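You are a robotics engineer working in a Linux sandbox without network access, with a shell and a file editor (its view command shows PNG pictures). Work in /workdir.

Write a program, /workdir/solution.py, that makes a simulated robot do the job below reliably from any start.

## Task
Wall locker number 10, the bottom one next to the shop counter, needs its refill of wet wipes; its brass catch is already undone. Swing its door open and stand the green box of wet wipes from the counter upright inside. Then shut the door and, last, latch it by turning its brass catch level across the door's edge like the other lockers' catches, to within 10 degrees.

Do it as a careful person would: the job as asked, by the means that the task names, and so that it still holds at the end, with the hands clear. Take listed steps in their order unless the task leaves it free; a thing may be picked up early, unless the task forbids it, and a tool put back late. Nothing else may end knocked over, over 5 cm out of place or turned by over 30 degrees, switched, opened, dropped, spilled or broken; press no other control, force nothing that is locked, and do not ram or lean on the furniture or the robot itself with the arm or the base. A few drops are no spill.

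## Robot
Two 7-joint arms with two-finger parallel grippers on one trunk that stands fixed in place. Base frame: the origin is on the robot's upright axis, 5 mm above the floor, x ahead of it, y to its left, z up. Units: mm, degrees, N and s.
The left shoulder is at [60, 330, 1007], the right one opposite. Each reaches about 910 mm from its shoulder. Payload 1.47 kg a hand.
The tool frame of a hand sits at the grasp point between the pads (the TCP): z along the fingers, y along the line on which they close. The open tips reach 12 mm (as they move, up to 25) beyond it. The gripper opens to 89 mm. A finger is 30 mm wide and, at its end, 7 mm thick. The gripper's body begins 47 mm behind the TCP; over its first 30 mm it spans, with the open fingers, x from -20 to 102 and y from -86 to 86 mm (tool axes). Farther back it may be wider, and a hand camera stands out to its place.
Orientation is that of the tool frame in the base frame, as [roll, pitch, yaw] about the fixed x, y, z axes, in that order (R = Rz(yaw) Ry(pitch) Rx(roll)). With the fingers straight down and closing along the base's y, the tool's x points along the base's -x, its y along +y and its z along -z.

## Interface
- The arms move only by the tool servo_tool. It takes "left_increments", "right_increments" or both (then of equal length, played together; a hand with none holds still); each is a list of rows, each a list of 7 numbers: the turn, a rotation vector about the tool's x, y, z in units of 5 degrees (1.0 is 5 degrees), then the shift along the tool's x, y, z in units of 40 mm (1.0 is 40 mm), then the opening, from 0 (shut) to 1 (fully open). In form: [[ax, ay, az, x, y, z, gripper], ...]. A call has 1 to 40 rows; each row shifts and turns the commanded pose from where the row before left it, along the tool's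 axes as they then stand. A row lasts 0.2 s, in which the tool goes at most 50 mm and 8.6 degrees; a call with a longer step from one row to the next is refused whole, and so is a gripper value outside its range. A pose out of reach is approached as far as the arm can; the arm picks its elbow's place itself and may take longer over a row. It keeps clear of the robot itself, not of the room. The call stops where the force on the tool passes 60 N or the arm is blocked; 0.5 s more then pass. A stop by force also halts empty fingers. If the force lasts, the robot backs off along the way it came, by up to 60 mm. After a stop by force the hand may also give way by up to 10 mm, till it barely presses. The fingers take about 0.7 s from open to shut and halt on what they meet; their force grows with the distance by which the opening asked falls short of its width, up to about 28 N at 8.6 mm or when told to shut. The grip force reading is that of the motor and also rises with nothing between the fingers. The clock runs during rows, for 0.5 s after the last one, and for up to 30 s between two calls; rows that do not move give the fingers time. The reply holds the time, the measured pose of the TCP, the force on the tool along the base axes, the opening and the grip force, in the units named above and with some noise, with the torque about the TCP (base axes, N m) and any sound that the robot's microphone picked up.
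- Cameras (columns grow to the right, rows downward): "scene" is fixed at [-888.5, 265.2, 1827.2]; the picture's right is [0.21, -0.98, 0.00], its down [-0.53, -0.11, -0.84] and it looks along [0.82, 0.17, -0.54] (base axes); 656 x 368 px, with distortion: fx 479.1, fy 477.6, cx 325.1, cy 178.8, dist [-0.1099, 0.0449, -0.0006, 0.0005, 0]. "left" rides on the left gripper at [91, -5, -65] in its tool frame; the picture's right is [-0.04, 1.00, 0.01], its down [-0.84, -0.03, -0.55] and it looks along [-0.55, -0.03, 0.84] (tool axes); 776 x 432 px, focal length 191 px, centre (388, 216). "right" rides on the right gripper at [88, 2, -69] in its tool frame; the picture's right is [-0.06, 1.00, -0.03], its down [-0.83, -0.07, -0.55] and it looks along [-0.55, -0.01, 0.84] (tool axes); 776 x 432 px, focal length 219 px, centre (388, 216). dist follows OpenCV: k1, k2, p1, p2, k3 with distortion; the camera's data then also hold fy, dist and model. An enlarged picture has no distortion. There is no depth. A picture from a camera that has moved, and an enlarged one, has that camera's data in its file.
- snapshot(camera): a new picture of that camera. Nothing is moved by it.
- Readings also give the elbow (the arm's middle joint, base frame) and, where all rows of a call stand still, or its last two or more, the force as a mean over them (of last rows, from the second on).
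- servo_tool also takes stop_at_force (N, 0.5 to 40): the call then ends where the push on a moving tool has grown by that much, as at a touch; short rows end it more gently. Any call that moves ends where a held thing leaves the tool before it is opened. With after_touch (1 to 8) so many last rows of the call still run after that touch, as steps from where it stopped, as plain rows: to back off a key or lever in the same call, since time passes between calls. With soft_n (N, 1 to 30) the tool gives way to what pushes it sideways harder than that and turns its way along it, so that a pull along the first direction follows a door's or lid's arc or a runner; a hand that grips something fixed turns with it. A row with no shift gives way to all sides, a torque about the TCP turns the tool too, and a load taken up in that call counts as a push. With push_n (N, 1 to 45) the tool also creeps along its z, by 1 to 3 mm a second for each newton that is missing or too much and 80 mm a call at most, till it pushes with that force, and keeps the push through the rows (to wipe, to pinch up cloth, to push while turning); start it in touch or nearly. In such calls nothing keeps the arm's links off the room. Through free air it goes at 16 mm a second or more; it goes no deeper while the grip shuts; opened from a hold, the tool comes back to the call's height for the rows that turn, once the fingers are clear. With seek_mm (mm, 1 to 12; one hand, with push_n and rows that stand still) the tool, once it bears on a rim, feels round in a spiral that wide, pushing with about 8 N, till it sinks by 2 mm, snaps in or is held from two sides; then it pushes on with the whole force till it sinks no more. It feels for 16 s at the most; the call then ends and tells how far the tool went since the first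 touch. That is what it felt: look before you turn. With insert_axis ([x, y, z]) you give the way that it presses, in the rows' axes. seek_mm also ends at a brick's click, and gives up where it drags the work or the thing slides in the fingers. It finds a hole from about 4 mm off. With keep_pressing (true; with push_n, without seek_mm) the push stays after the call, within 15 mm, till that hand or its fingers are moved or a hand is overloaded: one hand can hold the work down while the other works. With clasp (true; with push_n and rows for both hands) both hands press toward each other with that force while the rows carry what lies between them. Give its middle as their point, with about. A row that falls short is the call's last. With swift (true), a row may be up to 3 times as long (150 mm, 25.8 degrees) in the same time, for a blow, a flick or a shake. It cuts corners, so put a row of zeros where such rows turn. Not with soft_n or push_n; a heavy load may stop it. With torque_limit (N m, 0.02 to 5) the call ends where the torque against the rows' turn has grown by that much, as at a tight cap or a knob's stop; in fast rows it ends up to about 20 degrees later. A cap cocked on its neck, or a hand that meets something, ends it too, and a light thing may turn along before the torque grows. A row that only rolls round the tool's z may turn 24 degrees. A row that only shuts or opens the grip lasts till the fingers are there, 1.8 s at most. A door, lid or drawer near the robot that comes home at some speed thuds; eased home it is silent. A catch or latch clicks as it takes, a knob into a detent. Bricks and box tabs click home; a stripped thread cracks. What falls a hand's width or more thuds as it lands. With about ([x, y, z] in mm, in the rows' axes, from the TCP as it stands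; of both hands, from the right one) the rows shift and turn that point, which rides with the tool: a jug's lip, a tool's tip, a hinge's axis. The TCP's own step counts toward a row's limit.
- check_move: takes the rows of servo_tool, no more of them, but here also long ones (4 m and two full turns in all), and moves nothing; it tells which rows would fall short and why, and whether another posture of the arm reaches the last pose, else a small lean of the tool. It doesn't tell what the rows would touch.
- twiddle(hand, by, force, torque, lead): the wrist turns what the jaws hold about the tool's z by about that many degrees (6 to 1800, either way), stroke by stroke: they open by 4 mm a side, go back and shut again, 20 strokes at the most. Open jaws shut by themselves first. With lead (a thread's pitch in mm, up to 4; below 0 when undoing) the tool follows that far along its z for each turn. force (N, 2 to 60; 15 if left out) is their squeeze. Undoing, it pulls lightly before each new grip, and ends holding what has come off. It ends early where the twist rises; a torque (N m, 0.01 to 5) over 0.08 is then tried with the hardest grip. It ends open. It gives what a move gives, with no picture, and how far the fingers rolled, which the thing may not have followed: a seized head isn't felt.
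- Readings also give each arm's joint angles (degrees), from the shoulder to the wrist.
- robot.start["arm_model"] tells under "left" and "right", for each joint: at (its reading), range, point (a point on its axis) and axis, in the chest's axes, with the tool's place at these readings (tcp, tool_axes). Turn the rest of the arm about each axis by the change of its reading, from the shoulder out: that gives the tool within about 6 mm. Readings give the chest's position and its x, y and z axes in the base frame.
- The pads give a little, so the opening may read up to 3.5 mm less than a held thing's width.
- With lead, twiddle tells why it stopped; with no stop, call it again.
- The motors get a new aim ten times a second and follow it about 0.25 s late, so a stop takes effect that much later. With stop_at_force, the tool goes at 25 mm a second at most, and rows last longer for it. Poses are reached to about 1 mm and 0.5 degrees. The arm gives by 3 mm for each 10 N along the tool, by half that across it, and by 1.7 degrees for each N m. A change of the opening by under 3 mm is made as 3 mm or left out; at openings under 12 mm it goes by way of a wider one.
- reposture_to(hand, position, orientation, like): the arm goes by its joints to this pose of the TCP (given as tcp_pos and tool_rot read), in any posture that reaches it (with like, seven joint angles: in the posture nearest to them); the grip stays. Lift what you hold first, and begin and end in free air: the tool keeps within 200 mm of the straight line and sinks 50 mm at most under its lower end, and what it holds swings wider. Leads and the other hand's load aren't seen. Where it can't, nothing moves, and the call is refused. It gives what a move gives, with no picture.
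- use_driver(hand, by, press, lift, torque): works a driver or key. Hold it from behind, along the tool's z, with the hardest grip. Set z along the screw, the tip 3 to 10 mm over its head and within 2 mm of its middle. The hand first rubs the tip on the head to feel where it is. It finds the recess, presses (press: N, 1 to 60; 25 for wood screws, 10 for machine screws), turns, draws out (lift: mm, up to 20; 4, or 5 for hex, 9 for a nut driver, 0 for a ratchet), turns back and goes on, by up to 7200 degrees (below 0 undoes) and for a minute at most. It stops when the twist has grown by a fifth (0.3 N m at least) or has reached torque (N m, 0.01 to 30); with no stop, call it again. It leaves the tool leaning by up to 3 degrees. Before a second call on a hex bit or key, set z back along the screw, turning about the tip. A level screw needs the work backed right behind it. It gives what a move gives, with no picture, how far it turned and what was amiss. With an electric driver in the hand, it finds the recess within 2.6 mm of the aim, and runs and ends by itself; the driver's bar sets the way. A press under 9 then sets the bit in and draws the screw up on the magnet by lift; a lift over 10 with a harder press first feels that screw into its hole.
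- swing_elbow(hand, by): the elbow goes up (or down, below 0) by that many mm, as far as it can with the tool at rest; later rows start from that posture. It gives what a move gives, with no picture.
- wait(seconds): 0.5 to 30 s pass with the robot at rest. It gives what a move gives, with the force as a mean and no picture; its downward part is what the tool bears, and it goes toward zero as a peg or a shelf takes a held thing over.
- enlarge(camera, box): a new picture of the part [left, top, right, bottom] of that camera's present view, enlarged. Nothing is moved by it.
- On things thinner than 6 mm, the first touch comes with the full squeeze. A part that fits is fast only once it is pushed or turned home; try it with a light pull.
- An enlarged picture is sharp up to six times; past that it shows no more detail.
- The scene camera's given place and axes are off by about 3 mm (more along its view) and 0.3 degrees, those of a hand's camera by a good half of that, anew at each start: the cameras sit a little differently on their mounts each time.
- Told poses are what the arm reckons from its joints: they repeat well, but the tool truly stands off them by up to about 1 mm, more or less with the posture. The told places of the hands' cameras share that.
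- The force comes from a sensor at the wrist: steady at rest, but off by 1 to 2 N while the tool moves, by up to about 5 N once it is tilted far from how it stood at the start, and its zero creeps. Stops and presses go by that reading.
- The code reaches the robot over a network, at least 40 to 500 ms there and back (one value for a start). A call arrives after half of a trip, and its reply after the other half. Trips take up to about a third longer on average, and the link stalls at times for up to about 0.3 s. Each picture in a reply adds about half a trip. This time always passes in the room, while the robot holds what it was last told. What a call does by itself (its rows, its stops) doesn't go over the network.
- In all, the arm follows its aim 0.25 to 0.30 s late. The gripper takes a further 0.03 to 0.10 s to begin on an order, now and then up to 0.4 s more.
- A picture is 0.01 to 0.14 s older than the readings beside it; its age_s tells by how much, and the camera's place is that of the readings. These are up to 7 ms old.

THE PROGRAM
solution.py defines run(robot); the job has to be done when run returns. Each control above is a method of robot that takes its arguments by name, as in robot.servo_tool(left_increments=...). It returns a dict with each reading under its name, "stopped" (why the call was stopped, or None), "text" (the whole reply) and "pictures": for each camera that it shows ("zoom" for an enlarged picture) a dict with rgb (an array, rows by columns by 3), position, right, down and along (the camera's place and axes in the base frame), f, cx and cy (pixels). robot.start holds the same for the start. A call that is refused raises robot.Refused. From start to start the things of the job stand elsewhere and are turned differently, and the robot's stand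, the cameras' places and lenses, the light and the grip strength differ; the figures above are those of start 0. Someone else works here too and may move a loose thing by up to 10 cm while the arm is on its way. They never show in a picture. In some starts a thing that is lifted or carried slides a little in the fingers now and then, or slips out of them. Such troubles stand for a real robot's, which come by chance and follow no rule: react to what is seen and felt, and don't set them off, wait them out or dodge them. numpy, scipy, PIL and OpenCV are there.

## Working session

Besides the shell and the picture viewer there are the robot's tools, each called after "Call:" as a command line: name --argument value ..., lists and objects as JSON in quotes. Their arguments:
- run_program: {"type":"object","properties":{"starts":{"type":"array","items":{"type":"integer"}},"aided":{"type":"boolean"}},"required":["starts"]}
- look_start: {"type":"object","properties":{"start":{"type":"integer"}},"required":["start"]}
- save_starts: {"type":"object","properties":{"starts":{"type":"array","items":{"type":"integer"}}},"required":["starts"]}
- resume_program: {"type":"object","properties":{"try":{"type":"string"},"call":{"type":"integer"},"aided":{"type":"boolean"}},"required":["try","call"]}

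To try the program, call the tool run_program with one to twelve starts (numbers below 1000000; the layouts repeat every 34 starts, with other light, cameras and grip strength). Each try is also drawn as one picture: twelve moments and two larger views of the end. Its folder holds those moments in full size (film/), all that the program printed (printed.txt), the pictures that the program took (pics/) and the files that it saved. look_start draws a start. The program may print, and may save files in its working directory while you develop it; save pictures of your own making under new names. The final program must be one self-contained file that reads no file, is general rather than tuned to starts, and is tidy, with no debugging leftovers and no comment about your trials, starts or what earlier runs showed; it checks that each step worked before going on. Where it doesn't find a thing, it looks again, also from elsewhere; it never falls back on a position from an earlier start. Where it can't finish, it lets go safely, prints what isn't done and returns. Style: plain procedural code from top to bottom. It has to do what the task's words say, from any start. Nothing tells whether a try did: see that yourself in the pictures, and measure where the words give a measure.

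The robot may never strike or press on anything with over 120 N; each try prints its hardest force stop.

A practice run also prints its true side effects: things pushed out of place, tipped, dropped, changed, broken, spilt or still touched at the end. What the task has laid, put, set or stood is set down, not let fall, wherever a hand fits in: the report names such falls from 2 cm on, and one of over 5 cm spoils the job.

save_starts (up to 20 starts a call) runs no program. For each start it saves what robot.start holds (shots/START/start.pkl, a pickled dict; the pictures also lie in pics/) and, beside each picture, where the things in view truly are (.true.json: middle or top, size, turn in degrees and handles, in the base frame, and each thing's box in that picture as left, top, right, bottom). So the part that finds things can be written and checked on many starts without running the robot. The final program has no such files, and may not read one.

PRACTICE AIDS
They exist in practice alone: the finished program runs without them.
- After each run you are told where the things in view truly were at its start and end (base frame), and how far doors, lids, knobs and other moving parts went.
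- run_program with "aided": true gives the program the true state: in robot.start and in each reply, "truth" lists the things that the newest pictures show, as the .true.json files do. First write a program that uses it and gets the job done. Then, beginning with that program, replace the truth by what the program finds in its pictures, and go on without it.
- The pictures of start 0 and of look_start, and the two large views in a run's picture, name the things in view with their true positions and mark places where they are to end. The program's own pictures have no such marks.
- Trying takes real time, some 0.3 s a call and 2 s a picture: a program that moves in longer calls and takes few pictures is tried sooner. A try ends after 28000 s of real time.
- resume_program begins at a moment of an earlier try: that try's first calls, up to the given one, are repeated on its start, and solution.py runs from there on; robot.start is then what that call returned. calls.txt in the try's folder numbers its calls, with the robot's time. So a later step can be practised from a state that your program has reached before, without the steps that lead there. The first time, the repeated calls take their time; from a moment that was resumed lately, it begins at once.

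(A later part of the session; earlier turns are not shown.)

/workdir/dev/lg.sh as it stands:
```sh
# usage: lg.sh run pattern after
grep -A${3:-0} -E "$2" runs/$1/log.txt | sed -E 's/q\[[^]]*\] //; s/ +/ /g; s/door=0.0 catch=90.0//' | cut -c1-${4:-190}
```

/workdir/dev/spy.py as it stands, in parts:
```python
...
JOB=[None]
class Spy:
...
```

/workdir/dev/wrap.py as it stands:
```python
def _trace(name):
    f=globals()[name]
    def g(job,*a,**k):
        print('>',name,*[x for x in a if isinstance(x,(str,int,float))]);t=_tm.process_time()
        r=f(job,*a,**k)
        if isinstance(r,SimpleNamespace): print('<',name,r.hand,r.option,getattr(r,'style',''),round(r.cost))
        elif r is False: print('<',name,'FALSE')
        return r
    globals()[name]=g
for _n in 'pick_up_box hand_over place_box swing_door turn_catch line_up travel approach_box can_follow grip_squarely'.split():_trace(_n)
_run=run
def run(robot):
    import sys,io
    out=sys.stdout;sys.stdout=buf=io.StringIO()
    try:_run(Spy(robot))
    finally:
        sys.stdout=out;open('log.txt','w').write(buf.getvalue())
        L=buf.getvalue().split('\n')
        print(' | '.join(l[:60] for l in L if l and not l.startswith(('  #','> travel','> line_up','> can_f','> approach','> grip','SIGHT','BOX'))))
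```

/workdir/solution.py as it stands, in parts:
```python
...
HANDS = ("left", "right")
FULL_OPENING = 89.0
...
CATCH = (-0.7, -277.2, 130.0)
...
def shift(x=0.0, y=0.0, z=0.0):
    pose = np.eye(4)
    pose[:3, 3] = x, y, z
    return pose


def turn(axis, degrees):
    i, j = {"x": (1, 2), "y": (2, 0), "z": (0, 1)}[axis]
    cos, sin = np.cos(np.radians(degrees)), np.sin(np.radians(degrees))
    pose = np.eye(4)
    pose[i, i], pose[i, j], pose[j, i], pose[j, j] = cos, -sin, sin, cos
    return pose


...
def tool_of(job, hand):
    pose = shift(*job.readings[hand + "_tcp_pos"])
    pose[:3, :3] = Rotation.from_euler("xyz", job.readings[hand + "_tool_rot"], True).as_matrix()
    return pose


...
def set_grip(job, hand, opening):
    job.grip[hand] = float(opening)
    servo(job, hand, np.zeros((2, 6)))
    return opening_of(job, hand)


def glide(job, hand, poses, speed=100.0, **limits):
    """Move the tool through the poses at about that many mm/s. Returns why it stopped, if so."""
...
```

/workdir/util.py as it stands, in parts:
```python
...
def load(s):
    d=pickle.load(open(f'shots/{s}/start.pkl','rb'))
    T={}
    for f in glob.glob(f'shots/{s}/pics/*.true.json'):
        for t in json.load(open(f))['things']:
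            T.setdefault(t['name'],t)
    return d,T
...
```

Call:
run_program --starts '[9,8,12,5,6,0]' --aided true

```text
start 9: the program ran to its end; ended at 94 s after 76 calls; force stops 0; side effects: none; picture: runs/015_start9/film.png
truly, at the start (base frame, mm): locker ten door middle [679.0, -248.0, 1138.0], turned to 0.0 degrees (shut 0.0, open 88.0); wet wipes box middle [859.0, 55.0, 931.0], turned 68.0 degrees; locker ten catch middle [565.0, -338.0, 1167.0], turned to 90.0 degrees (shut 0.0, open 90.0); locker eight door middle [470.0, -449.0, 1378.0], turned to 0.0 degrees (shut 0.0, open 88.0); locker eleven door middle [470.0, -449.0, 1138.0], turned to 0.0 degrees (shut 0.0, open 88.0); locker eleven catch middle [362.0, -532.0, 1158.0], turned to -0.0 degrees (shut 0.0, open 90.0); locker seven catch middle [571.0, -332.0, 1398.0], turned to -0.0 degrees (shut 0.0, open 90.0); locker eight catch middle [362.0, -532.0, 1398.0], turned to -0.0 degrees (shut 0.0, open 90.0); locker seven door middle [679.0, -248.0, 1378.0], turned to 0.0 degrees (shut 0.0, open 88.0); locker nine door middle [260.0, -650.0, 1378.0], turned to 0.0 degrees (shut 0.0, open 88.0); locker twelve door middle [260.0, -650.0, 1138.0], turned to 0.0 degrees (shut 0.0, open 88.0); locker five door middle [470.0, -449.0, 1618.0], turned to 0.0 degrees (shut 0.0, open 88.0)
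truly, at the end (base frame, mm): locker ten door middle [679.0, -248.0, 1138.0], turned to 0.0 degrees (shut 0.0, open 88.0); wet wipes box middle [873.0, 87.0, 931.0], turned 121.0 degrees; locker ten catch middle [565.0, -338.0, 1167.0], turned to 90.0 degrees (shut 0.0, open 90.0); card reader enter key middle [738.0, 214.0, 896.0], slid to -0.0 (shut 0.0, open 2.0); card reader cancel key middle [716.0, 238.0, 896.0], slid to -0.0 (shut 0.0, open 2.0); card reader five key middle [751.0, 248.0, 902.0], slid to -0.0 (shut 0.0, open 2.0); card reader middle [782.0, 275.0, 898.0], turned -48.0 degrees; till one key middle [1039.0, 177.0, 1033.0], slid to -0.0 (shut 0.0, open 2.0); till cash key middle [1122.0, 58.0, 1025.0], slid to -0.0 (shut 0.0, open 2.0); sample drawer middle [953.0, 157.0, 688.0], slid to 0.0 (shut 0.0, open 382.0); till cash drawer middle [1075.0, 177.0, 908.0], slid to -0.0 (shut 0.0, open 300.0); till five key middle [1072.0, 176.0, 1040.0], slid to -0.0 (shut 0.0, open 2.0); till void key middle [1172.0, 105.0, 1047.0], slid to -0.0 (shut 0.0, open 2.0)
truly, parts that move: locker ten door turns from 0 (shut) to 88 (open) degrees: 0 at the start, 0 to 0 on the way, 0 at the end; locker ten catch turns from 0 (shut) to 90 (open) degrees: 90 at the start, 90 to 90 on the way, 90 at the end; locker eight door turns from 0 (shut) to 88 (open) degrees: 0 at the start, 0 to 0 on the way, 0 at the end; locker eleven door turns from 0 (shut) to 88 (open) degrees: 0 at the start, 0 to 0 on the way, 0 at the end; locker eleven catch turns from 0 (shut) to 90 (open) degrees: -0 at the start, -0 to -0 on the way, -0 at the end; locker seven catch turns from 0 (shut) to 90 (open) degrees: -0 at the start, -0 to -0 on the way, -0 at the end; locker eight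 catch turns from 0 (shut) to 90 (open) degrees: -0 at the start, -0 to -0 on the way, -0 at the end; locker seven door turns from 0 (shut) to 88 (open) degrees: 0 at the start, 0 to 0 on the way, 0 at the end
> pick_up_box | < line_up right 201 (namespace(tool=array([[ -0. ,  -0.4,    |        [  0. ,  -0.9,  -0.4,  -2.7], |        [  1. ,   0. ,   0. ,   1.5], |        [  0. ,   0. ,   0. ,   1. ]]), way=array([ 0.9, -0.4 | > pick_up_box | < line_up right 233 (namespace(tool=array([[  0. ,  -0.6,    |        [  0. ,  -0.8,  -0.6,  -3.4], |        [  1. ,   0. ,   0. ,   1.5], |        [  0. ,   0. ,   0. ,   1. ]]), way=array([ 0.8, -0.6 | < grip_squarely FALSE | > pick_up_box | found no clear way to the box | Not done

start 8: the program ran to its end; ended at 225 s after 141 calls; force stops 0; side effects: none; picture: runs/015_start8/film.png
truly, at the start (base frame, mm): locker ten door middle [390.0, -639.0, 1153.0], turned to 0.0 degrees (shut 0.0, open 88.0); wet wipes box middle [738.0, -500.0, 946.0], turned -95.0 degrees; locker ten catch middle [246.0, -631.0, 1182.0], turned to 90.0 degrees (shut 0.0, open 90.0); locker seven catch middle [255.0, -630.0, 1413.0], turned to -0.0 degrees (shut 0.0, open 90.0); locker seven door middle [390.0, -639.0, 1393.0], turned to 0.0 degrees (shut 0.0, open 88.0); locker eight door middle [101.0, -650.0, 1393.0], turned to 0.0 degrees (shut 0.0, open 88.0); locker eleven door middle [101.0, -650.0, 1153.0], turned to 0.0 degrees (shut 0.0, open 88.0)
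truly, at the end (base frame, mm): locker ten door middle [390.0, -639.0, 1153.0], turned to 0.0 degrees (shut 0.0, open 88.0); wet wipes box middle [390.0, -725.0, 1102.0], turned -88.0 degrees; locker ten catch middle [255.0, -630.0, 1173.0], turned to 0.2 degrees (shut 0.0, open 90.0); locker eleven door middle [101.0, -650.0, 1153.0], turned to 0.0 degrees (shut 0.0, open 88.0); locker seven catch middle [255.0, -630.0, 1413.0], turned to -0.0 degrees (shut 0.0, open 90.0); locker seven door middle [390.0, -639.0, 1393.0], turned to 0.0 degrees (shut 0.0, open 88.0); locker eight door middle [101.0, -650.0, 1393.0], turned to 0.0 degrees (shut 0.0, open 88.0); locker eleven catch middle [-35.0, -641.0, 1173.0], turned to -0.0 degrees (shut 0.0, open 90.0); locker eight catch middle [-35.0, -641.0, 1413.0], turned to -0.0 degrees (shut 0.0, open 90.0); treat tub middle [715.0, 47.0, 917.0], turned -117.0 degrees; treat tub middle [740.0, 148.0, 917.0], turned -88.0 degrees; locker twelve door middle [-189.0, -662.0, 1153.0], turned to 0.0 degrees (shut 0.0, open 88.0)
truly, parts that move: locker ten door turns from 0 (shut) to 88 (open) degrees: 0 at the start, 0 to 84.7 on the way, 0 at the end; locker ten catch turns from 0 (shut) to 90 (open) degrees: 90 at the start, 0.2 to 90 on the way, 0.2 at the end; locker seven catch turns from 0 (shut) to 90 (open) degrees: -0 at the start, -0 to -0 on the way, -0 at the end; locker seven door turns from 0 (shut) to 88 (open) degrees: 0 at the start, 0 to 0 on the way, 0 at the end; locker eight door turns from 0 (shut) to 88 (open) degrees: 0 at the start, 0 to 0 on the way, 0 at the end; locker eleven door turns from 0 (shut) to 88 (open) degrees: 0 at the start, 0 to 0 on the way, 0 at the end; card reader cancel key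 slides from 0 (shut) to 2 (open) mm: -0 at the start, -0 to -0 on the way, -0 at the end; card reader five key slides from 0 (shut) to 2 (open) mm: -0 at the start, -0 to -0 on the way, -0 at the end
> pick_up_box | < line_up right 1748 (namespace(tool=array([[ -0.8,  -0.2,   |        [ -0.2,   1. ,   0.1,   1.1], |        [ -0.6,  -0. ,  -0.8,  36.3], |        [  0. ,   0. ,   0. ,   1. ]]), way=array([ 0.6,  0.1 | > hand_over | > swing_door 84.0 | < line_up right 147 (270, -25, 50) 60 | > hand_over | > place_box | < line_up right 8  11 | STOWED [  91.2 -136.5   59. ] | > swing_door 0 | < line_up right 156 (270, 50, -25) 63 | > turn_catch | < line_up right 5  40 | Done

start 12: the program ran to its end; ended at 321 s after 171 calls; force stops 0; side effects: none; picture: runs/015_start12/film.png
truly, at the start (base frame, mm): locker ten door middle [695.0, -237.0, 1155.0], turned to 0.0 degrees (shut 0.0, open 88.0); wet wipes box middle [848.0, 74.0, 947.0], turned 108.0 degrees; locker ten catch middle [583.0, -329.0, 1184.0], turned to 90.0 degrees (shut 0.0, open 90.0); locker eight door middle [489.0, -441.0, 1395.0], turned to 0.0 degrees (shut 0.0, open 88.0); locker eleven door middle [489.0, -441.0, 1155.0], turned to 0.0 degrees (shut 0.0, open 88.0); locker eleven catch middle [384.0, -527.0, 1175.0], turned to -0.0 degrees (shut 0.0, open 90.0); locker eight catch middle [384.0, -527.0, 1415.0], turned to -0.0 degrees (shut 0.0, open 90.0); locker seven catch middle [589.0, -322.0, 1415.0], turned to -0.0 degrees (shut 0.0, open 90.0); locker nine door middle [284.0, -646.0, 1395.0], turned to 0.0 degrees (shut 0.0, open 88.0); locker twelve door middle [284.0, -646.0, 1155.0], turned to 0.0 degrees (shut 0.0, open 88.0); locker seven door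 middle [695.0, -237.0, 1395.0], turned to 0.0 degrees (shut 0.0, open 88.0)
truly, at the end (base frame, mm): locker ten door middle [695.0, -237.0, 1155.0], turned to 0.0 degrees (shut 0.0, open 88.0); wet wipes box middle [887.0, 22.0, 947.0], turned 98.0 degrees; locker ten catch middle [583.0, -329.0, 1184.0], turned to 90.0 degrees (shut 0.0, open 90.0); card reader enter key middle [809.0, 216.0, 913.0], slid to -0.0 (shut 0.0, open 2.0); card reader cancel key middle [776.0, 220.0, 913.0], slid to -0.0 (shut 0.0, open 2.0); card reader middle [804.0, 291.0, 915.0], turned -9.0 degrees; till one key middle [1047.0, 196.0, 1050.0], slid to -0.0 (shut 0.0, open 2.0); till five key middle [1080.0, 195.0, 1057.0], slid to -0.0 (shut 0.0, open 2.0); locker eight door middle [489.0, -441.0, 1395.0], turned to 0.0 degrees (shut 0.0, open 88.0); locker eleven door middle [489.0, -441.0, 1155.0], turned to 0.0 degrees (shut 0.0, open 88.0); locker eleven catch middle [384.0, -527.0, 1175.0], turned to -0.0 degrees (shut 0.0, open 90.0); till cash drawer middle [1083.0, 196.0, 925.0], slid to 0.0 (shut 0.0, open 300.0); locker eight catch middle [384.0, -527.0, 1415.0], turned to -0.0 degrees (shut 0.0, open 90.0); till cash key middle [1132.0, 78.0, 1043.0], slid to -0.0 (shut 0.0, open 2.0); locker seven catch middle [589.0, -322.0, 1415.0], turned to -0.0 degrees (shut 0.0, open 90.0); till void key middle [1181.0, 126.0, 1064.0], slid to -0.0 (shut 0.0, open 2.0)
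truly, parts that move: locker ten door turns from 0 (shut) to 88 (open) degrees: 0 at the start, 0 to 0 on the way, 0 at the end; locker ten catch turns from 0 (shut) to 90 (open) degrees: 90 at the start, 90 to 90 on the way, 90 at the end; locker eight door turns from 0 (shut) to 88 (open) degrees: 0 at the start, 0 to 0 on the way, 0 at the end; locker eleven door turns from 0 (shut) to 88 (open) degrees: 0 at the start, 0 to 0 on the way, 0 at the end; locker eleven catch turns from 0 (shut) to 90 (open) degrees: -0 at the start, -0 to -0 on the way, -0 at the end; locker eight catch turns from 0 (shut) to 90 (open) degrees: -0 at the start, -0 to -0 on the way, -0 at the end; locker seven catch turns from 0 (shut) to 90 (open) degrees: -0 at the start, -0 to -0 on the way, -0 at the end; locker nine door turns from 0 (shut) to 88 (open) degrees: 0 at the start, 0 to 0 on the way, 0 at the end
0.8, -0.5, -1.6], |        [ 0.9,  0. , -0.3, 39.2], |        [ 0. ,  0. ,  0. ,  1. ]]), way=array([-0.8, -0.5, -0 | < approach_box FALSE | > pick_up_box | < line_up left 770 (namespace(tool=array([[-0.3, -0.6, -0.8, |        [-0.2,  0.8, -0.5, -1.6], |        [ 0.9,  0. , -0.3, 39.2], |        [ 0. ,  0. ,  0. ,  1. ]]), way=array([-0.8, -0.5, -0 | < approach_box FALSE | > pick_up_box | < line_up left 770 (namespace(tool=array([[-0.3, -0.6, -0.8, |        [-0.2,  0.8, -0.5, -1.6], |        [ 0.9,  0. , -0.3, 39.2], |        [ 0. ,  0. ,  0. ,  1. ]]), way=array([-0.8, -0.5, -0 | < approach_box FALSE | > pick_up_box | < line_up left 770 (namespace(tool=array([[-0.3, -0.6, -0.8, |        [-0.2,  0.8, -0.5, -1.6], |        [ 0.9,  0. , -0.3, 39.2], |        [ 0. ,  0. ,  0. ,  1. ]]), way=array([-0.8, -0.5, -0 | < approach_box FALSE | > pick_up_box | < line_up left 770 (namespace(tool=array([[-0.3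, -0.6, -0.8, |        [-0.2,  0.8, -0.5, -1.6], |        [ 0.9,  0. , -0.3, 39.2], |        [ 0. ,  0. ,  0. ,  1. ]]), way=array([-0.8, -0.5, -0 | < approach_box FALSE | > pick_up_box | < line_up left 770 (namespace(tool=array([[-0.3, -0.6, -0.8, |        [-0.2,  0.8, -0.5, -1.6], |        [ 0.9,  0. , -0.3, 39.2], |        [ 0. ,  0. ,  0. ,  1. ]]), way=array([-0.8, -0.5, -0 | < approach_box FALSE | > pick_up_box | < line_up left 770 (namespace(tool=array([[-0.3, -0.6, -0.8, |        [-0.2,  0.8, -0.5, -1.6], |        [ 0.9,  0. , -0.3, 39.2], |        [ 0. ,  0. ,  0. ,  1. ]]), way=array([-0.8, -0.5, -0 | < approach_box FALSE | > pick_up_box | < line_up left 770 (namespace(tool=array([[-0.3, -0.6, -0.8, |        [-0.2,  0.8, -0.5, -1.6], |        [ 0.9,  0. , -0.3, 39.2], |        [ 0. ,  0. ,  0. ,  1. ]]), way=array([-0.8, -0.5, -0 | < approach_box FALSE | > pick_up_box | < line_up left 770 (namespace(tool=array([[-0.3, -0.6, -0.8, |        [-0.2,  0.8, -0.5, -1.6], |        [ 0.9,  0. , -0.3, 39.2], |        [ 0. ,  0. ,  0. ,  1. ]]), way=array([-0.8, -0.5, -0 | < approach_box FALSE | > pick_up_box | < line_up left 770 (namespace(tool=array([[-0.3, -0.6, -0.8, |        [-0.2,  0.8, -0.5, -1.6], |        [ 0.9,  0. , -0.3, 39.2], |        [ 0. ,  0. ,  0. ,  1. ]]), way=array([-0.8, -0.5, -0 | < approach_box FALSE | > pick_up_box | < line_up left 770 (namespace(tool=array([[-0.3, -0.6, -0.8, |        [-0.2,  0.8, -0.5, -1.6], |        [ 0.9,  0. , -0.3, 39.2], |        [ 0. ,  0. ,  0. ,  1. ]]), way=array([-0.8, -0.5, -0 | < approach_box FALSE | Not done

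start 5: the program ran to its end; ended at 490 s after 262 calls; force stops 0; side effects: none; picture: runs/015_start5/film.png
truly, at the start (base frame, mm): locker ten door middle [683.0, -234.0, 1153.0], turned to 0.0 degrees (shut 0.0, open 88.0); wet wipes box middle [840.0, 92.0, 945.0], turned -127.0 degrees; locker ten catch middle [568.0, -321.0, 1181.0], turned to 90.0 degrees (shut 0.0, open 90.0); locker eight door middle [470.0, -431.0, 1393.0], turned to 0.0 degrees (shut 0.0, open 88.0); locker eleven door middle [470.0, -431.0, 1153.0], turned to 0.0 degrees (shut 0.0, open 88.0); locker seven catch middle [574.0, -315.0, 1412.0], turned to -0.0 degrees (shut 0.0, open 90.0); locker eleven catch middle [361.0, -512.0, 1172.0], turned to -0.0 degrees (shut 0.0, open 90.0); locker seven door middle [683.0, -234.0, 1393.0], turned to 0.0 degrees (shut 0.0, open 88.0); locker nine door middle [257.0, -627.0, 1393.0], turned to 0.0 degrees (shut 0.0, open 88.0); locker twelve door middle [257.0, -627.0, 1153.0], turned to 0.0 degrees (shut 0.0, open 88.0)
truly, at the end (base frame, mm): locker ten door middle [683.0, -234.0, 1153.0], turned to 0.0 degrees (shut 0.0, open 88.0); locker ten catch middle [568.0, -321.0, 1181.0], turned to 85.9 degrees (shut 0.0, open 90.0); locker eleven door middle [470.0, -431.0, 1153.0], turned to 0.0 degrees (shut 0.0, open 88.0); locker nine door middle [257.0, -627.0, 1393.0], turned to 0.0 degrees (shut 0.0, open 88.0); locker eight catch middle [361.0, -512.0, 1412.0], turned to -0.0 degrees (shut 0.0, open 90.0); locker twelve door middle [257.0, -627.0, 1153.0], turned to 0.0 degrees (shut 0.0, open 88.0); locker eleven catch middle [361.0, -512.0, 1172.0], turned to -0.0 degrees (shut 0.0, open 90.0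); locker seven catch middle [574.0, -315.0, 1412.0], turned to -0.0 degrees (shut 0.0, open 90.0); locker twelve catch middle [148.0, -709.0, 1172.0], turned to -0.0 degrees (shut 0.0, open 90.0); locker seven door middle [683.0, -234.0, 1393.0], turned to 0.0 degrees (shut 0.0, open 88.0); locker eight door middle [470.0, -431.0, 1393.0], turned to 0.0 degrees (shut 0.0, open 88.0); strawberry cologne bottle middle [-81.0, -724.0, 1291.0], turned 139.0 degrees; locker six door middle [257.0, -627.0, 1633.0], turned to 0.0 degrees (shut 0.0, open 88.0); strawberry cologne bottle middle [-128.0, -673.0, 1291.0], turned 146.0 degrees; locker five catch middle [361.0, -512.0, 1652.0], turned to -0.0 degrees (shut 0.0, open 90.0); strawberry cologne bottle middle [-175.0, -622.0, 1291.0], turned 147.0 degrees
truly, parts that move: locker ten door turns from 0 (shut) to 88 (open) degrees: 0 at the start, 0 to 85.2 on the way, 0 at the end; locker ten catch turns from 0 (shut) to 90 (open) degrees: 90 at the start, 85.9 to 90 on the way, 85.9 at the end; locker eight door turns from 0 (shut) to 88 (open) degrees: 0 at the start, 0 to 0 on the way, 0 at the end; locker eleven door turns from 0 (shut) to 88 (open) degrees: 0 at the start, 0 to 0 on the way, 0 at the end; locker seven catch turns from 0 (shut) to 90 (open) degrees: -0 at the start, -0 to -0 on the way, -0 at the end; locker eleven catch turns from 0 (shut) to 90 (open) degrees: -0 at the start, -0 to -0 on the way, -0 at the end; locker seven door turns from 0 (shut) to 88 (open) degrees: 0 at the start, 0 to 0 on the way, 0 at the end; locker nine door turns from 0 (shut) to 88 (open) degrees: 0 at the start, 0 to 0 on the way, 0 at the end
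> pick_up_box | < line_up right 11 (namespace(tool=array([[ 0.,  0., -1., 29 |        [-0.,  1.,  0., -0.], |        [ 1.,  0.,  0., 23.], |        [ 0.,  0.,  0.,  1.]]), way=array([-1.,  0.,  0.]), s | > swing_door 84.0 | < line_up left 146 (270, -25, 25) 47 | > place_box | < line_up right 8  20 | STOWED [  90.4 -135.5   59. ] | > swing_door 0 | < line_up left 152 (270, 25, -25) 47 | > turn_catch | < line_up left 1  23 | > turn_catch | < line_up left 1  21 | > turn_catch | < line_up left 1  21 | > turn_catch | < line_up left 1  21 | > turn_catch | < line_up left 1  21 | > turn_catch | < line_up left 1  20 | > turn_catch | < line_up left 1  20 | > turn_catch | < line_up left 1  20 | > turn_catch | < line_up left 1  20 | > turn_catch | < line_up left 1  20 | > turn_catch | < line_up left 1  20 | > turn_catch | < line_up left 1  20 | > turn_catch | < line_up left 1  20 | > turn_catch | < line_up left 1  20 | > turn_catch | < line_up left 1  20 | > turn_catch | < line_up left 1  20 | > turn_catch | < line_up left 1  20 | > turn_catch | < line_up left 1  20 | > turn_catch | < line_up left 1  20 | > turn_catch | < line_up left 1  20 | Not done

start 6: the program crashed; ended at 34 s after 25 calls; force stops 0; side effects: wet wipes box is still touched; picture: runs/015_start6/film.png
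truly, at the start (base frame, mm): locker ten door middle [289.0, -649.0, 1146.0], turned to 0.0 degrees (shut 0.0, open 88.0); wet wipes box middle [634.0, -640.0, 938.0], turned -173.0 degrees; locker ten catch middle [146.0, -630.0, 1175.0], turned to 90.0 degrees (shut 0.0, open 90.0); locker seven door middle [289.0, -649.0, 1386.0], turned to 0.0 degrees (shut 0.0, open 88.0); locker seven catch middle [155.0, -630.0, 1406.0], turned to -0.0 degrees (shut 0.0, open 90.0); locker eight door middle [0.0, -639.0, 1386.0], turned to 0.0 degrees (shut 0.0, open 88.0); locker eleven door middle [0.0, -639.0, 1146.0], turned to 0.0 degrees (shut 0.0, open 88.0); locker four door middle [289.0, -649.0, 1626.0], turned to 0.0 degrees (shut 0.0, open 88.0)
truly, at the end (base frame, mm): locker ten door middle [289.0, -649.0, 1146.0], turned to 0.0 degrees (shut 0.0, open 88.0); wet wipes box middle [635.0, -638.0, 963.0], turned -173.0 degrees; locker ten catch middle [146.0, -630.0, 1175.0], turned to 90.0 degrees (shut 0.0, open 90.0); till one key middle [846.0, -610.0, 1041.0], slid to -0.0 (shut 0.0, open 2.0); till cash key middle [818.0, -753.0, 1033.0], slid to -0.0 (shut 0.0, open 2.0); till five key middle [868.0, -635.0, 1048.0], slid to -0.0 (shut 0.0, open 2.0); till cash drawer middle [870.0, -636.0, 916.0], slid to 0.0 (shut 0.0, open 300.0); card reader enter key middle [604.0, -410.0, 904.0], slid to -0.0 (shut 0.0, open 2.0); card reader five key middle [637.0, -395.0, 910.0], slid to -0.0 (shut 0.0, open 2.0); till void key middle [886.0, -756.0, 1055.0], slid to -0.0 (shut 0.0, open 2.0); card reader middle [678.0, -398.0, 906.0], turned -93.0 degrees; card reader cancel key middle [605.0, -377.0, 904.0], slid to -0.0 (shut 0.0, open 2.0); sample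 drawer middle [771.0, -563.0, 696.0], slid to 0.0 (shut 0.0, open 382.0); ticket button middle [911.0, -327.0, 984.0], slid to -0.0 (shut 0.0, open 4.0)
truly, parts that move: locker ten door turns from 0 (shut) to 88 (open) degrees: 0 at the start, 0 to 0 on the way, 0 at the end; locker ten catch turns from 0 (shut) to 90 (open) degrees: 90 at the start, 90 to 90 on the way, 90 at the end; locker seven door turns from 0 (shut) to 88 (open) degrees: 0 at the start, 0 to 0 on the way, 0 at the end; locker seven catch turns from 0 (shut) to 90 (open) degrees: -0 at the start, -0 to -0 on the way, -0 at the end; locker eight door turns from 0 (shut) to 88 (open) degrees: 0 at the start, 0 to 0 on the way, 0 at the end; locker eleven door turns from 0 (shut) to 88 (open) degrees: 0 at the start, 0 to 0 on the way, 0 at the end; locker four door turns from 0 (shut) to 88 (open) degrees: 0 at the start, 0 to 0 on the way, 0 at the end; tub sealer lever turns from 0 (shut) to 65 (open) degrees: -0 at the start, -0 to -0 on the way, -0 at the end
> pick_up_box | < line_up right 318 (namespace(tool=array([[ 1. ,  0. , -0.1 |        [ 0. , -1. ,  0. ,  0. ], |        [-0.1, -0. , -1. , 28.5], |        [ 0. ,  0. ,  0. ,  1. ]]), way=array([-0.1,  0. , -1 | > hand_over
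Traceback (most recent call last):
  File "solution.py", line 1037, in run
    try:_run(Spy(robot))
        ~~~~^^^^^^^^^^^^
  File "solution.py", line 937, in run
    if not next_step(job):
           ~~~~~~~~~^^^^^
  File "solution.py", line 917, in next_step
    hand_over(job)
    ~~~~~~~~~^^^^^
  File "solution.py", line 1027, in g
    r=f(job,*a,**k)
  File "solution.py", line 771, in hand_over
    for offer in plan_strokes(job, giver, [(path(spot, release)[::-1], 0) for spot in spots],
                 ~~~~~~~~~~~~^^^^^^^^^^^^^^^^^^^^^^^^^^^^^^^^^^^^^^^^^^^^^^^^^^^^^^^^^^^^^^^^
  File "solution.py", line 342, in plan_strokes
    knees = paths[..., :3, 3] - 247 * paths[..., :3, 2]
            ~~~~~^^^^^^^^^^^^
IndexError: too many indices for array: array is 1-dimensional, but 2 were indexed

start 0: the program ran to its end; ended at 150 s after 105 calls; force stops 0; side effects: wet wipes box tipped; wet wipes box is still touched; picture: runs/015_start0/film.png
truly, at the start (base frame, mm): locker ten door middle [294.0, 670.0, 1141.0], turned to 0.0 degrees (shut 0.0, open 88.0); wet wipes box middle [-23.0, 852.0, 937.0], turned 70.0 degrees; locker ten catch middle [377.0, 551.0, 1170.0], turned to 90.0 degrees (shut 0.0, open 90.0); locker seven door middle [294.0, 670.0, 1381.0], turned to 0.0 degrees (shut 0.0, open 88.0); locker eight door middle [483.0, 449.0, 1381.0], turned to 0.0 degrees (shut 0.0, open 88.0); locker four door middle [294.0, 670.0, 1621.0], turned to 0.0 degrees (shut 0.0, open 88.0); locker eleven door middle [483.0, 449.0, 1141.0], turned to 0.0 degrees (shut 0.0, open 88.0); coconut cologne bottle middle [599.0, -247.0, 1280.0], turned -137.0 degrees; coconut cologne bottle middle [549.0, -292.0, 1280.0], turned -123.0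 degrees; locker eleven catch middle [560.0, 338.0, 1161.0], turned to -0.0 degrees (shut 0.0, open 90.0); strawberry cologne bottle middle [651.0, -202.0, 1280.0], turned -125.0 degrees; locker eight catch middle [560.0, 338.0, 1401.0], turned to -0.0 degrees (shut 0.0, open 90.0); coconut cologne bottle middle [499.0, -337.0, 1280.0], turned -128.0 degrees; locker nine door middle [672.0, 229.0, 1381.0], turned to 0.0 degrees (shut 0.0, open 88.0); locker twelve door middle [672.0, 229.0, 1141.0], turned to 0.0 degrees (shut 0.0, open 88.0); strawberry cologne bottle middle [703.0, -158.0, 1280.0], turned -126.0 degrees
truly, at the end (base frame, mm): locker ten door middle [294.0, 670.0, 1141.0], turned to 0.0 degrees (shut 0.0, open 88.0); wet wipes box middle [254.0, 164.0, 1183.0], turned -61.0 degrees; locker ten catch middle [377.0, 551.0, 1170.0], turned to 90.0 degrees (shut 0.0, open 90.0); coconut cologne bottle middle [549.0, -292.0, 1280.0], turned -123.0 degrees; locker eleven catch middle [560.0, 338.0, 1161.0], turned to -0.0 degrees (shut 0.0, open 90.0); coconut cologne bottle middle [499.0, -337.0, 1280.0], turned -128.0 degrees; locker eight catch middle [560.0, 338.0, 1401.0], turned to -0.0 degrees (shut 0.0, open 90.0); locker eleven door middle [483.0, 449.0, 1141.0], turned to 0.0 degrees (shut 0.0, open 88.0); locker eight door middle [483.0, 449.0, 1381.0], turned to 0.0 degrees (shut 0.0, open 88.0); locker nine door middle [672.0, 229.0, 1381.0], turned to 0.0 degrees (shut 0.0, open 88.0); locker twelve door middle [672.0, 229.0, 1141.0], turned to 0.0 degrees (shut 0.0, open 88.0); strawberry cologne bottle middle [755.0, -112.0, 1280.0], turned -133.0 degrees; coconut cologne bottle middle [646.0, -299.0, 1280.0], turned -152.0 degrees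; coconut cologne bottle middle [593.0, -344.0, 1280.0], turned -121.0 degrees; coconut cologne bottle middle [545.0, -387.0, 1280.0], turned -156.0 degrees; locker seven catch middle [371.0, 558.0, 1401.0], turned to -0.0 degrees (shut 0.0, open 90.0)
truly, parts that move: locker ten door turns from 0 (shut) to 88 (open) degrees: 0 at the start, 0 to 0 on the way, 0 at the end; locker ten catch turns from 0 (shut) to 90 (open) degrees: 90 at the start, 90 to 90 on the way, 90 at the end; locker seven door turns from 0 (shut) to 88 (open) degrees: 0 at the start, 0 to 0 on the way, 0 at the end; locker eight door turns from 0 (shut) to 88 (open) degrees: 0 at the start, 0 to 0 on the way, 0 at the end; locker four door turns from 0 (shut) to 88 (open) degrees: 0 at the start, 0 to 0 on the way, 0 at the end; locker eleven door turns from 0 (shut) to 88 (open) degrees: 0 at the start, 0 to 0 on the way, 0 at the end; locker eleven catch turns from 0 (shut) to 90 (open) degrees: -0 at the start, -0 to -0 on the way, -0 at the end; locker eight catch turns from 0 (shut) to 90 (open) degrees: -0 at the start, -0 to -0 on the way, -0 at the end
> pick_up_box | < line_up left 284 (namespace(tool=array([[ -1. ,  -0. ,   0 |        [ -0. ,   1. ,   0. ,   0. ], |        [ -0.1,  -0. ,  -1. ,  38. ], |        [  0. ,   0. ,   0. ,   1. ]]), way=array([ 0.1,  0.  | > hand_over | TILTED 52 | < approach_box FALSE | < can_follow FALSE | < approach_box FALSE | < can_follow FALSE | < approach_box FALSE | < can_follow FALSE | < approach_box FALSE | < can_follow FALSE | < approach_box FALSE | < can_follow FALSE | < approach_box FALSE | could not pass the box to the other hand | Not done
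```

```bash
cd /workdir && sed -i "s/getattr(r,'style','')/(lambda s:(s[0].slant,round(np.degrees(np.arcsin(-s[0].way[2]))),s[0].tool[:3,3].round().tolist(),s[1]) if s and hasattr(s[0],'slant') else s)(getattr(r,'style',''))/" dev/wrap.py; echo == 9; bash dev/lg.sh 015_start9 'approach_box' 32 | grep -v '^>' | head -42; echo == 12;  bash dev/lg.sh 015_start12 'approach_box' 6 | grep -v '^>'| head -12; echo == 5; bash dev/lg.sh 015_start5 'line_up left 1 ' 8 | head -20
```

```text
== 9
 #8 snapshot {'camera': 'right'}
SIGHT {'name': 'wet wipes box', 'centre': [859.0, 55.0, 931.0], 'size': [119.0, 68.0, 119.0], 'yaw': 68.0, 'tilt': 0, 'foot_top_z': [872.0, 991.0]} delta [0. 0. 0.] 0.0 own tilt 0.0
 #9 servo r t13 n4 p[-70.6 129. -87.2] F[0.3 0.9 0.5] T[ -3 -10 -2] w88.8/0.1 
 #10 snapshot {'camera': 'right'}
SIGHT {'name': 'wet wipes box', 'centre': [859.0, 55.0, 931.0], 'size': [119.0, 68.0, 119.0], 'yaw': 68.0, 'tilt': 0, 'foot_top_z': [872.0, 991.0]} delta [0. 0. 0.] 0.0 own tilt 0.0
 #11 servo r t16 n4 p[-73.7 179.1 -95.4] F[0.5 0.4 0.7] T[ -5 -11 2] w88.8/0.1 
 #12 servo r t17 n2 p[-73.5 178.9 -95.5] F[0.6 0.4 0.6] T[ -3 -11 5] w86.1/0.4 
 #13 servo r t18 n2 p[-73.5 178.8 -95.4] F[0.3 0.1 0.8] T[ -4 -10 5] w83.2/0.1 
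 #14 servo r t20 n2 p[-73.4 178.4 -95.3] F[ 0.4 -0.1 0.6] T[ -3 -10 3] w81.5/3.9 
 #15 servo r t21 n2 p[-73.5 178.4 -95.3] F[0.4 0.2 0.5] T[ -2 -11 2] w81.3/7.2 
 #16 servo r t22 n2 p[-73.4 178.3 -95.3] F[0.5 0.5 0.6] T[ -8 -16 3] w81.3/8.5 
 #17 servo r t23 n2 p[-73.4 178.3 -95.3] F[0.3 0.5 0.5] T[ -8 -13 0] w81.3/8.2 
 #18 servo r t24 n2 p[-73.4 178.3 -95.3] F[0.6 0.9 0.7] T[ -5 -18 4] w80.7/10.7 
 #19 servo r t25 n3 p[-73.1 179.9 -94.3] F[ 0.4 -1.1 -0.5] T[ -3 -13 2] w81.3/10.5 
 #20 servo r t26 n2 p[-73.8 179.9 -93.5] F[0.4 0.6 0.4] T[ -1 -11 2] w88.8/0.1 
 #21 servo r t27 n2 p[-73.3 179.7 -95.6] F[0.4 0.7 0.3] T[ 0 -10 1] w88.8/0.1 
 #22 servo r t28 n2 p[-73.4 179.7 -95.4] F[0.3 0.5 0.5] T[ -1 -11 2] w86.1/0.2 
 #23 servo r t30 n2 p[-73.3 179.5 -95.4] F[0.3 0.2 0.4] T[-2 -9 -1] w85.6/5.7 
 #24 servo r t31 n2 p[-73.3 179.5 -95.4] F[0.6 0.1 0.5] T[ 0 -11 2] w85.6/5.7 
 #25 servo r t32 n2 p[-73.4 179.4 -95.4] F[0.6 0.4 0.4] T[-1 -6 4] w85.3/7.6 
 #26 servo r t33 n2 p[-73.4 179.4 -95.4] F[0.4 0.7 0.4] T[ -3 -16 2] w85.3/7.9 
 #27 servo r t34 n2 p[-73.3 179.4 -95.4] F[0.4 0.6 0.3] T[ 2 -8 5] w85.3/10.9 
 #28 servo r t36 n3 p[-73.6 179.6 -92.7] F[ 0.5 0.6 -0.6] T[ -7 -13 3] w85.3/10.3 
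 #29 servo r t38 n2 p[-73.6 179.1 -92.9] F[0.7 0.7 0.2] T[ 3 -10 7] w88.8/0.1 
 #30 servo r t40 n2 p[-73.5 178.5 -96.3] F[0.3 0.8 0.5] T[ -5 -11 1] w88.8/0.1 
 #31 servo r t41 n2 p[-73.5 178.5 -96.2] F[0.6 0.7 0.7] T[-11 -12 2] w88.0/4.8 
 #32 servo r t42 n2 p[-73.5 178.4 -96.2] F[0.6 0.4 0.6] T[-10 -10 3] w87.5/7.3 
 #33 servo r t44 n2 p[-73.5 178.4 -96.2] F[0.5 0.4 0.7] T[ -5 -12 3] w87.5/7.2 
 #34 servo r t44 n2 p[-73.5 178.4 -96.2] F[0.7 0.4 0.8] T[-9 -9 5] w87.5/8.6 
--
 #59 snapshot {'camera': 'right'}
SIGHT {'name': 'wet wipes box', 'centre': [857.0, 63.0, 931.0], 'size': [119.0, 68.0, 119.0], 'yaw': 86.0, 'tilt': 0, 'foot_top_z': [872.0, 991.0]} delta [0. 0. 0.] 0.0 own tilt 0.0
 #60 servo r t75 n4 p[-63.5 136.4 -87.2] F[0.5 0.9 0.5] T[ -3 -11 2] w88.8/0.0 
 #61 snapshot {'camera': 'right'}
SIGHT {'name': 'wet wipes box', 'centre': [857.0, 63.0, 931.0], 'size': [119.0, 68.0, 119.0], 'yaw': 86.0, 'tilt': 0, 'foot_top_z': [872.0, 991.0]} delta [0. 0. 0.] 0.0 own tilt 0.0
 #62 servo r t78 n4 p[-68.3 186.5 -95.6] F[0.9 0.5 0.1] T[ 3 -11 9] w88.8/0.0 
 #63 servo r t79 n2 p[-68.8 186.5 -95.5] F[0.3 0.4 0.6] T[ 0 -10 4] w86.1/0.7 
 #64 servo r t80 n2 p[-68.8 186.4 -95.5] F[0.4 0.4 0.6] T[ 0 -11 4] w83.2/0.3 
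 #65 servo r t81 n2 p[-68.7 186.3 -95.4] F[0.3 0.4 0.4] T[ 0 -11 2] w79.9/0.8 
 #66 servo r t82 n2 p[-68.8 186.3 -95.4] F[0.3 0.4 0.5] T[ 0 -11 3] w77.2/0.4 
 #67 servo r t83 n2 p[-68.7 186. -95.2] F[0.3 0.2 0.5] T[ 0 -11 3] w74.5/0.4 
 #68 servo r t84 n2 p[-68.7 185.9 -95.2] F[0.4 0.2 0.5] T[ 2 -10 4] w71.3/0.3 
== 12
 #5 snapshot {'camera': 'left'}
SIGHT {'name': 'wet wipes box', 'centre': [848.0, 74.0, 947.0], 'size': [117.0, 69.0, 117.0], 'yaw': 108.0, 'tilt': 0, 'foot_top_z': [889.0, 1006.0]} delta [0. 0. 0.] 0.0 own tilt 0.0
 #6 servo l t11 n3 p[-177.3 220.9 -28.2] F[ 1.2 -0.1 -0.4] T[-3 3 -2] w88.8/0.0 
 #7 snapshot {'camera': 'left'}
SIGHT {'name': 'wet wipes box', 'centre': [912.0, 21.0, 947.0], 'size': [117.0, 69.0, 117.0], 'yaw': 111.0, 'tilt': 0, 'foot_top_z': [889.0, 1006.0]} delta [ 64. -53. 0.] 3.0 own tilt 0.0
--
< approach_box FALSE
 #9 snapshot {'camera': 'scene'}
BOX {'name': 'wet wipes box', 'centre': [912.0, 21.0, 947.0], 'size': [117.0, 69.0, 117.0], 'yaw': 111.0, 'tilt': 0, 'foot_top_z': [889.0, 1006.0]}
 #10 repos l t17 dev 1 p[-158.9 214.5 28.9] F[ 1.3 -0.1 -0.8] T[-3 -6 1] w88.8/0.1 
--
 #12 snapshot {'camera': 'left'}
== 5
< line_up left 1 23
 #85 snapshot {'camera': 'left'}
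> can_follow left
 #86 servo l t156 n4 p[ -35.7 -277.4 129.9] F[2.8 1.4 2.5] T[ -2 37 -19] w35.1/0.1 
 #87 servo l t158 n2 p[ -35.6 -276.9 129.9] F[3.3 3. 2.6] T[ -4 -3 -10] w5.9/27.7 
 #88 servo l t164 n24 p[ -36. -277.7 130.2] F[2.9 0.8 2.5] T[ 13 5 -25] w24.0/27.9 door=0.0 catch=89.8
 #89 servo l t165 n2 p[ -36. -277.7 130.2] F[3. 1. 2.4] T[ -3 37 -14] w34.8/0.0 door=0.0 catch=89.8
 #90 servo l t166 n5 p[ -91. -277.9 129.9] F[3.3 1.1 2.3] T[ -1 35 -15] w34.8/0.0 door=0.0 catch=89.8
 #91 snapshot {'camera': 'left'}
--
< line_up left 1 21
 #94 snapshot {'camera': 'left'}
> can_follow left
 #95 servo l t173 n4 p[ -36.5 -277. 129.5] F[3.3 1.2 2.4] T[ -3 34 -18] w34.8/0.0 door=0.0 catch=89.8
 #96 servo l t175 n2 p[ -36.6 -276.9 129.1] F[3. 1.2 2.4] T[ 1 39 -15] w5.9/27.3 door=0.0 catch=89.8
 #97 servo l t180 n24 p[ -36.1 -276.7 130.3] F[-2.2 1.9 1.7] T[ 22 61 -12] w24.0/27.5 door=0.0 catch=89.6
 #98 servo l t182 n2 p[ -36.1 -276.7 130.3] F[2.9 1.1 2.5] T[ -3 38 -15] w34.8/0.1 door=0.0 catch=89.6
 #99 servo l t184 n5 p[ -89.6 -275.7 131.3] F[3. 1.2 2.5] T[ -2 37 -17] w34.8/0.1 door=0.0 catch=89.6
 #100 snapshot {'camera': 'left'}
--
```

```bash
cd /workdir && echo == 0; bash dev/lg.sh 015_start0 'grip_squarely' 30 | grep -v '^>' | head -30
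```

```text
== 0
 #8 servo l t11 n2 p[-148.7 193.8 -55.7] F[-0.1 0.1 0. ] T[ 1 -1 1] w86.1/0.0 
 #9 servo l t12 n2 p[-148.7 193.8 -55.7] F[-0.2 0.1 0. ] T[-1 -2 -1] w82.8/0.1 
 #10 servo l t14 n2 p[-148.7 193.8 -55.7] F[0.1 0.1 0.1] T[-1 2 1] w79.9/0.1 
 #11 servo l t15 n2 p[-148.7 193.8 -55.7] F[-0.1 0.1 0.1] T[-2 -1 0] w76.9/0.1 
 #12 servo l t16 n2 p[-148.7 194. -55.6] F[-0.1 0.2 0.2] T[-3 -1 0] w74.2/0.5  stopped in row 2 (left hand): the held thing left the tool; the commanded pose is now the measured one stopped 
 #13 servo l t18 n2 p[-148.7 194. -55.4] F[-0. -0.4 0.4] T[27 2 1] w72.9/7.0 
 #14 servo l t19 n2 p[-148.8 193.9 -55.4] F[0.1 0.9 0. ] T[-16 -3 2] w72.9/7.7 
 #15 servo l t20 n2 p[-148.9 194. -55.4] F[-0.3 -0.7 1. ] T[-15 2 -4] w72.3/10.1 
 #16 servo l t21 n1 p[-149.1 192.8 -54.2] F[-0.3 0.1 -5.8] T[-16 19 -2] w72.3/9.7 
 #17 servo l t22 n3 p[-148.8 193.9 -27.8] F[-0.2 0.1 -7.3] T[-14 20 0] w72.3/9.4 
 #18 servo l t24 n5 p[-148.6 193.3 14.2] F[ 0. 0. -7.3] T[-13 22 0] w72.3/9.5 
 #19 servo r t25 n2 p[-389.3 -630.2 239.2] F[ 0.4 -0.2 -0.3] T[4 6 0] w88.8/0.0 
 #20 repos r t27 dev 1 p[-601.8 -822.3 302.2] F[ 0.1 0.1 -0.1] T[-2 1 -1] w88.8/0.0 
 #21 repos l t29 dev 1 p[-138.1 185. 453.8] F[-0.4 -0.2 -7.3] T[-17 34 2] w72.3/10.4 
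 #22 repos l t31 dev 3 p[-437.1 -50.3 781.8] F[ 1.3 -0.2 -6.6] T[-32 17 6] w72.9/11.1 
 #23 repos l t32 dev 2 p[-165.5 -355. 703.1] F[-0.6 -0.1 -7.1] T[-22 28 9] w72.9/11.4 
 #24 repos l t34 dev 2 p[-347.1 -690.4 508.6] F[-0.5 -0.1 -7. ] T[-2 27 3] w72.3/10.7 
 #25 repos l t36 dev 1 p[-284.8 -677.3 288.8] F[-0.2 0.3 -7.1] T[14 10 0] w72.3/9.9 
 #26 repos l t38 dev 2 p[-270.9 -571.5 88.5] F[-0.8 -0.1 -6.1] T[3 0 2] w72.3/10.1 
 #27 repos r t40 dev 0 p[-497.8 -744.2 237.6] F[ 0.4 0. -0.1] T[0 4 1] w88.8/0.0 
 #28 repos r t41 dev 0 p[-426.1 -689.7 190.6] F[ 0.3 -0.1 -0.3] T[ 4 -2 -1] w88.8/0.1 
 #29 repos r t43 dev 0 p[-384.5 -703.3 112. ] F[ 0.3 -0.3 -0.4] T[ 6 -5 1] w88.8/0.1 
 #30 snapshot {'camera': 'right'}
SIGHT {'name': 'wet wipes box', 'centre': [369.0, 172.0, 1044.0], 'size': [124.0, 75.0, 124.0], 'yaw': -91.0, 'tilt': 52, 'foot_top_z': [956.0, 1132.0]} delta [ -1.1 51.8 -36.9] -1.0 own til
TILTED 52
```

```bash
cd /workdir && python - <<'EOF'
import pickle
d=pickle.load(open('runs/015_start5/c084.pkl','rb'))
for t in d['truth']:
    if ' ten ' in t['name'] or 'seven catch' in t['name']:print(t)
EOF
sed -n 84,90p runs/015_start5/calls.txt | cut -c1-150; bash dev/lg.sh 015_start5 'line_up left 152' 12 | grep '#'
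cat > dev/rs.py <<'EOF'
def mkjob(robot,site):
    job = SimpleNamespace(robot=robot, readings=dict(robot.start), random=np.random.default_rng(0),
        grip={hand: FULL_OPENING for hand in HANDS}, parking={},
        site=np.array(site), door=0.0, catch=90.0, box=None, box_size=None, holder=None, stowed=False)
    JOB[0]=job;return job
EOF
python - <<'EOF'
import numpy as np
S=np.load('/workdir/runs/015_start5/site.npy').tolist()
open('/workdir/dev/e8.py','w').write(f'''
def run(robot):
    job=mkjob(Spy(robot),{S});h='left';job.grip[h]=35
    job.robot.enlarge(camera=h,box=[288,130,488,330])
    set_grip(job,h,0);t=tool_of(job,h)
    job.robot.enlarge(camera=h,box=[288,130,488,330])
    c=job.site@shift(*CATCH)
    for a in range(4,60,4):
        glide(job,h,[c@turn('x',-a)@np.linalg.inv(c)@t],speed=50)
        if a==20:job.robot.enlarge(camera=h,box=[288,130,488,330])
''')
EOF
cat src/*.py dev/spy.py dev/rs.py dev/e8.py > solution.py
```

```text
84 153.1 s reposture_to
85 153.3 s snapshot
86 156.5 s servo_tool
87 158.0 s servo_tool
88 163.5 s servo_tool
89 164.8 s servo_tool
90 166.5 s servo_tool
 #72 snapshot {'camera': 'left'}
 #73 servo l t129 n5 p[-235.6 15.4 50.2] F[ 2.6 -0.2 4.7] T[ 58 36 -31] w50.0/0.1 door=85.2 catch=90.0
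 #74 servo l t131 n2 p[-235.6 15.5 50. ] F[ 2.6 -0.2 4.7] T[ 59 37 -30] w21.9/27.6 door=85.2 catch=90.0
 #75 servo l t138 n35 p[ -77.8 -208.8 50.1] F[3.9 5.1 4.9] T[ 12 53 -22] w21.9/28.0 door=11.5 catch=90.0
 #76 servo l t142 n12 p[ -32.9 -218.5 50.1] F[6. 7.7 5.4] T[ 43 60 -16] w21.9/27.4  heard: click
 #77 servo l t143 n5 p[ -32.9 -218.5 50.1] F[3.5 1.6 3.4] T[ 12 12 -25] w21.6/28.5  stopped in row 5 (left hand): the force on the tool changed by as much as was asked; the commanded pose no
 #78 servo l t145 n2 p[ -32.9 -218.5 50.1] F[3.1 0.5 3.4] T[ 19 47 -26] w50.0/0.0 
 #79 servo l t146 n5 p[ -78.3 -198. 49.4] F[2.9 0.8 3.5] T[ 19 47 -28] w50.0/0.2 
 #80 snapshot {'camera': 'left'}Traceback (most recent call last):
  File "<stdin>", line 2, in <module>
FileNotFoundError: [Errno 2] No such file or directory: 'runs/015_start5/c084.pkl'
```

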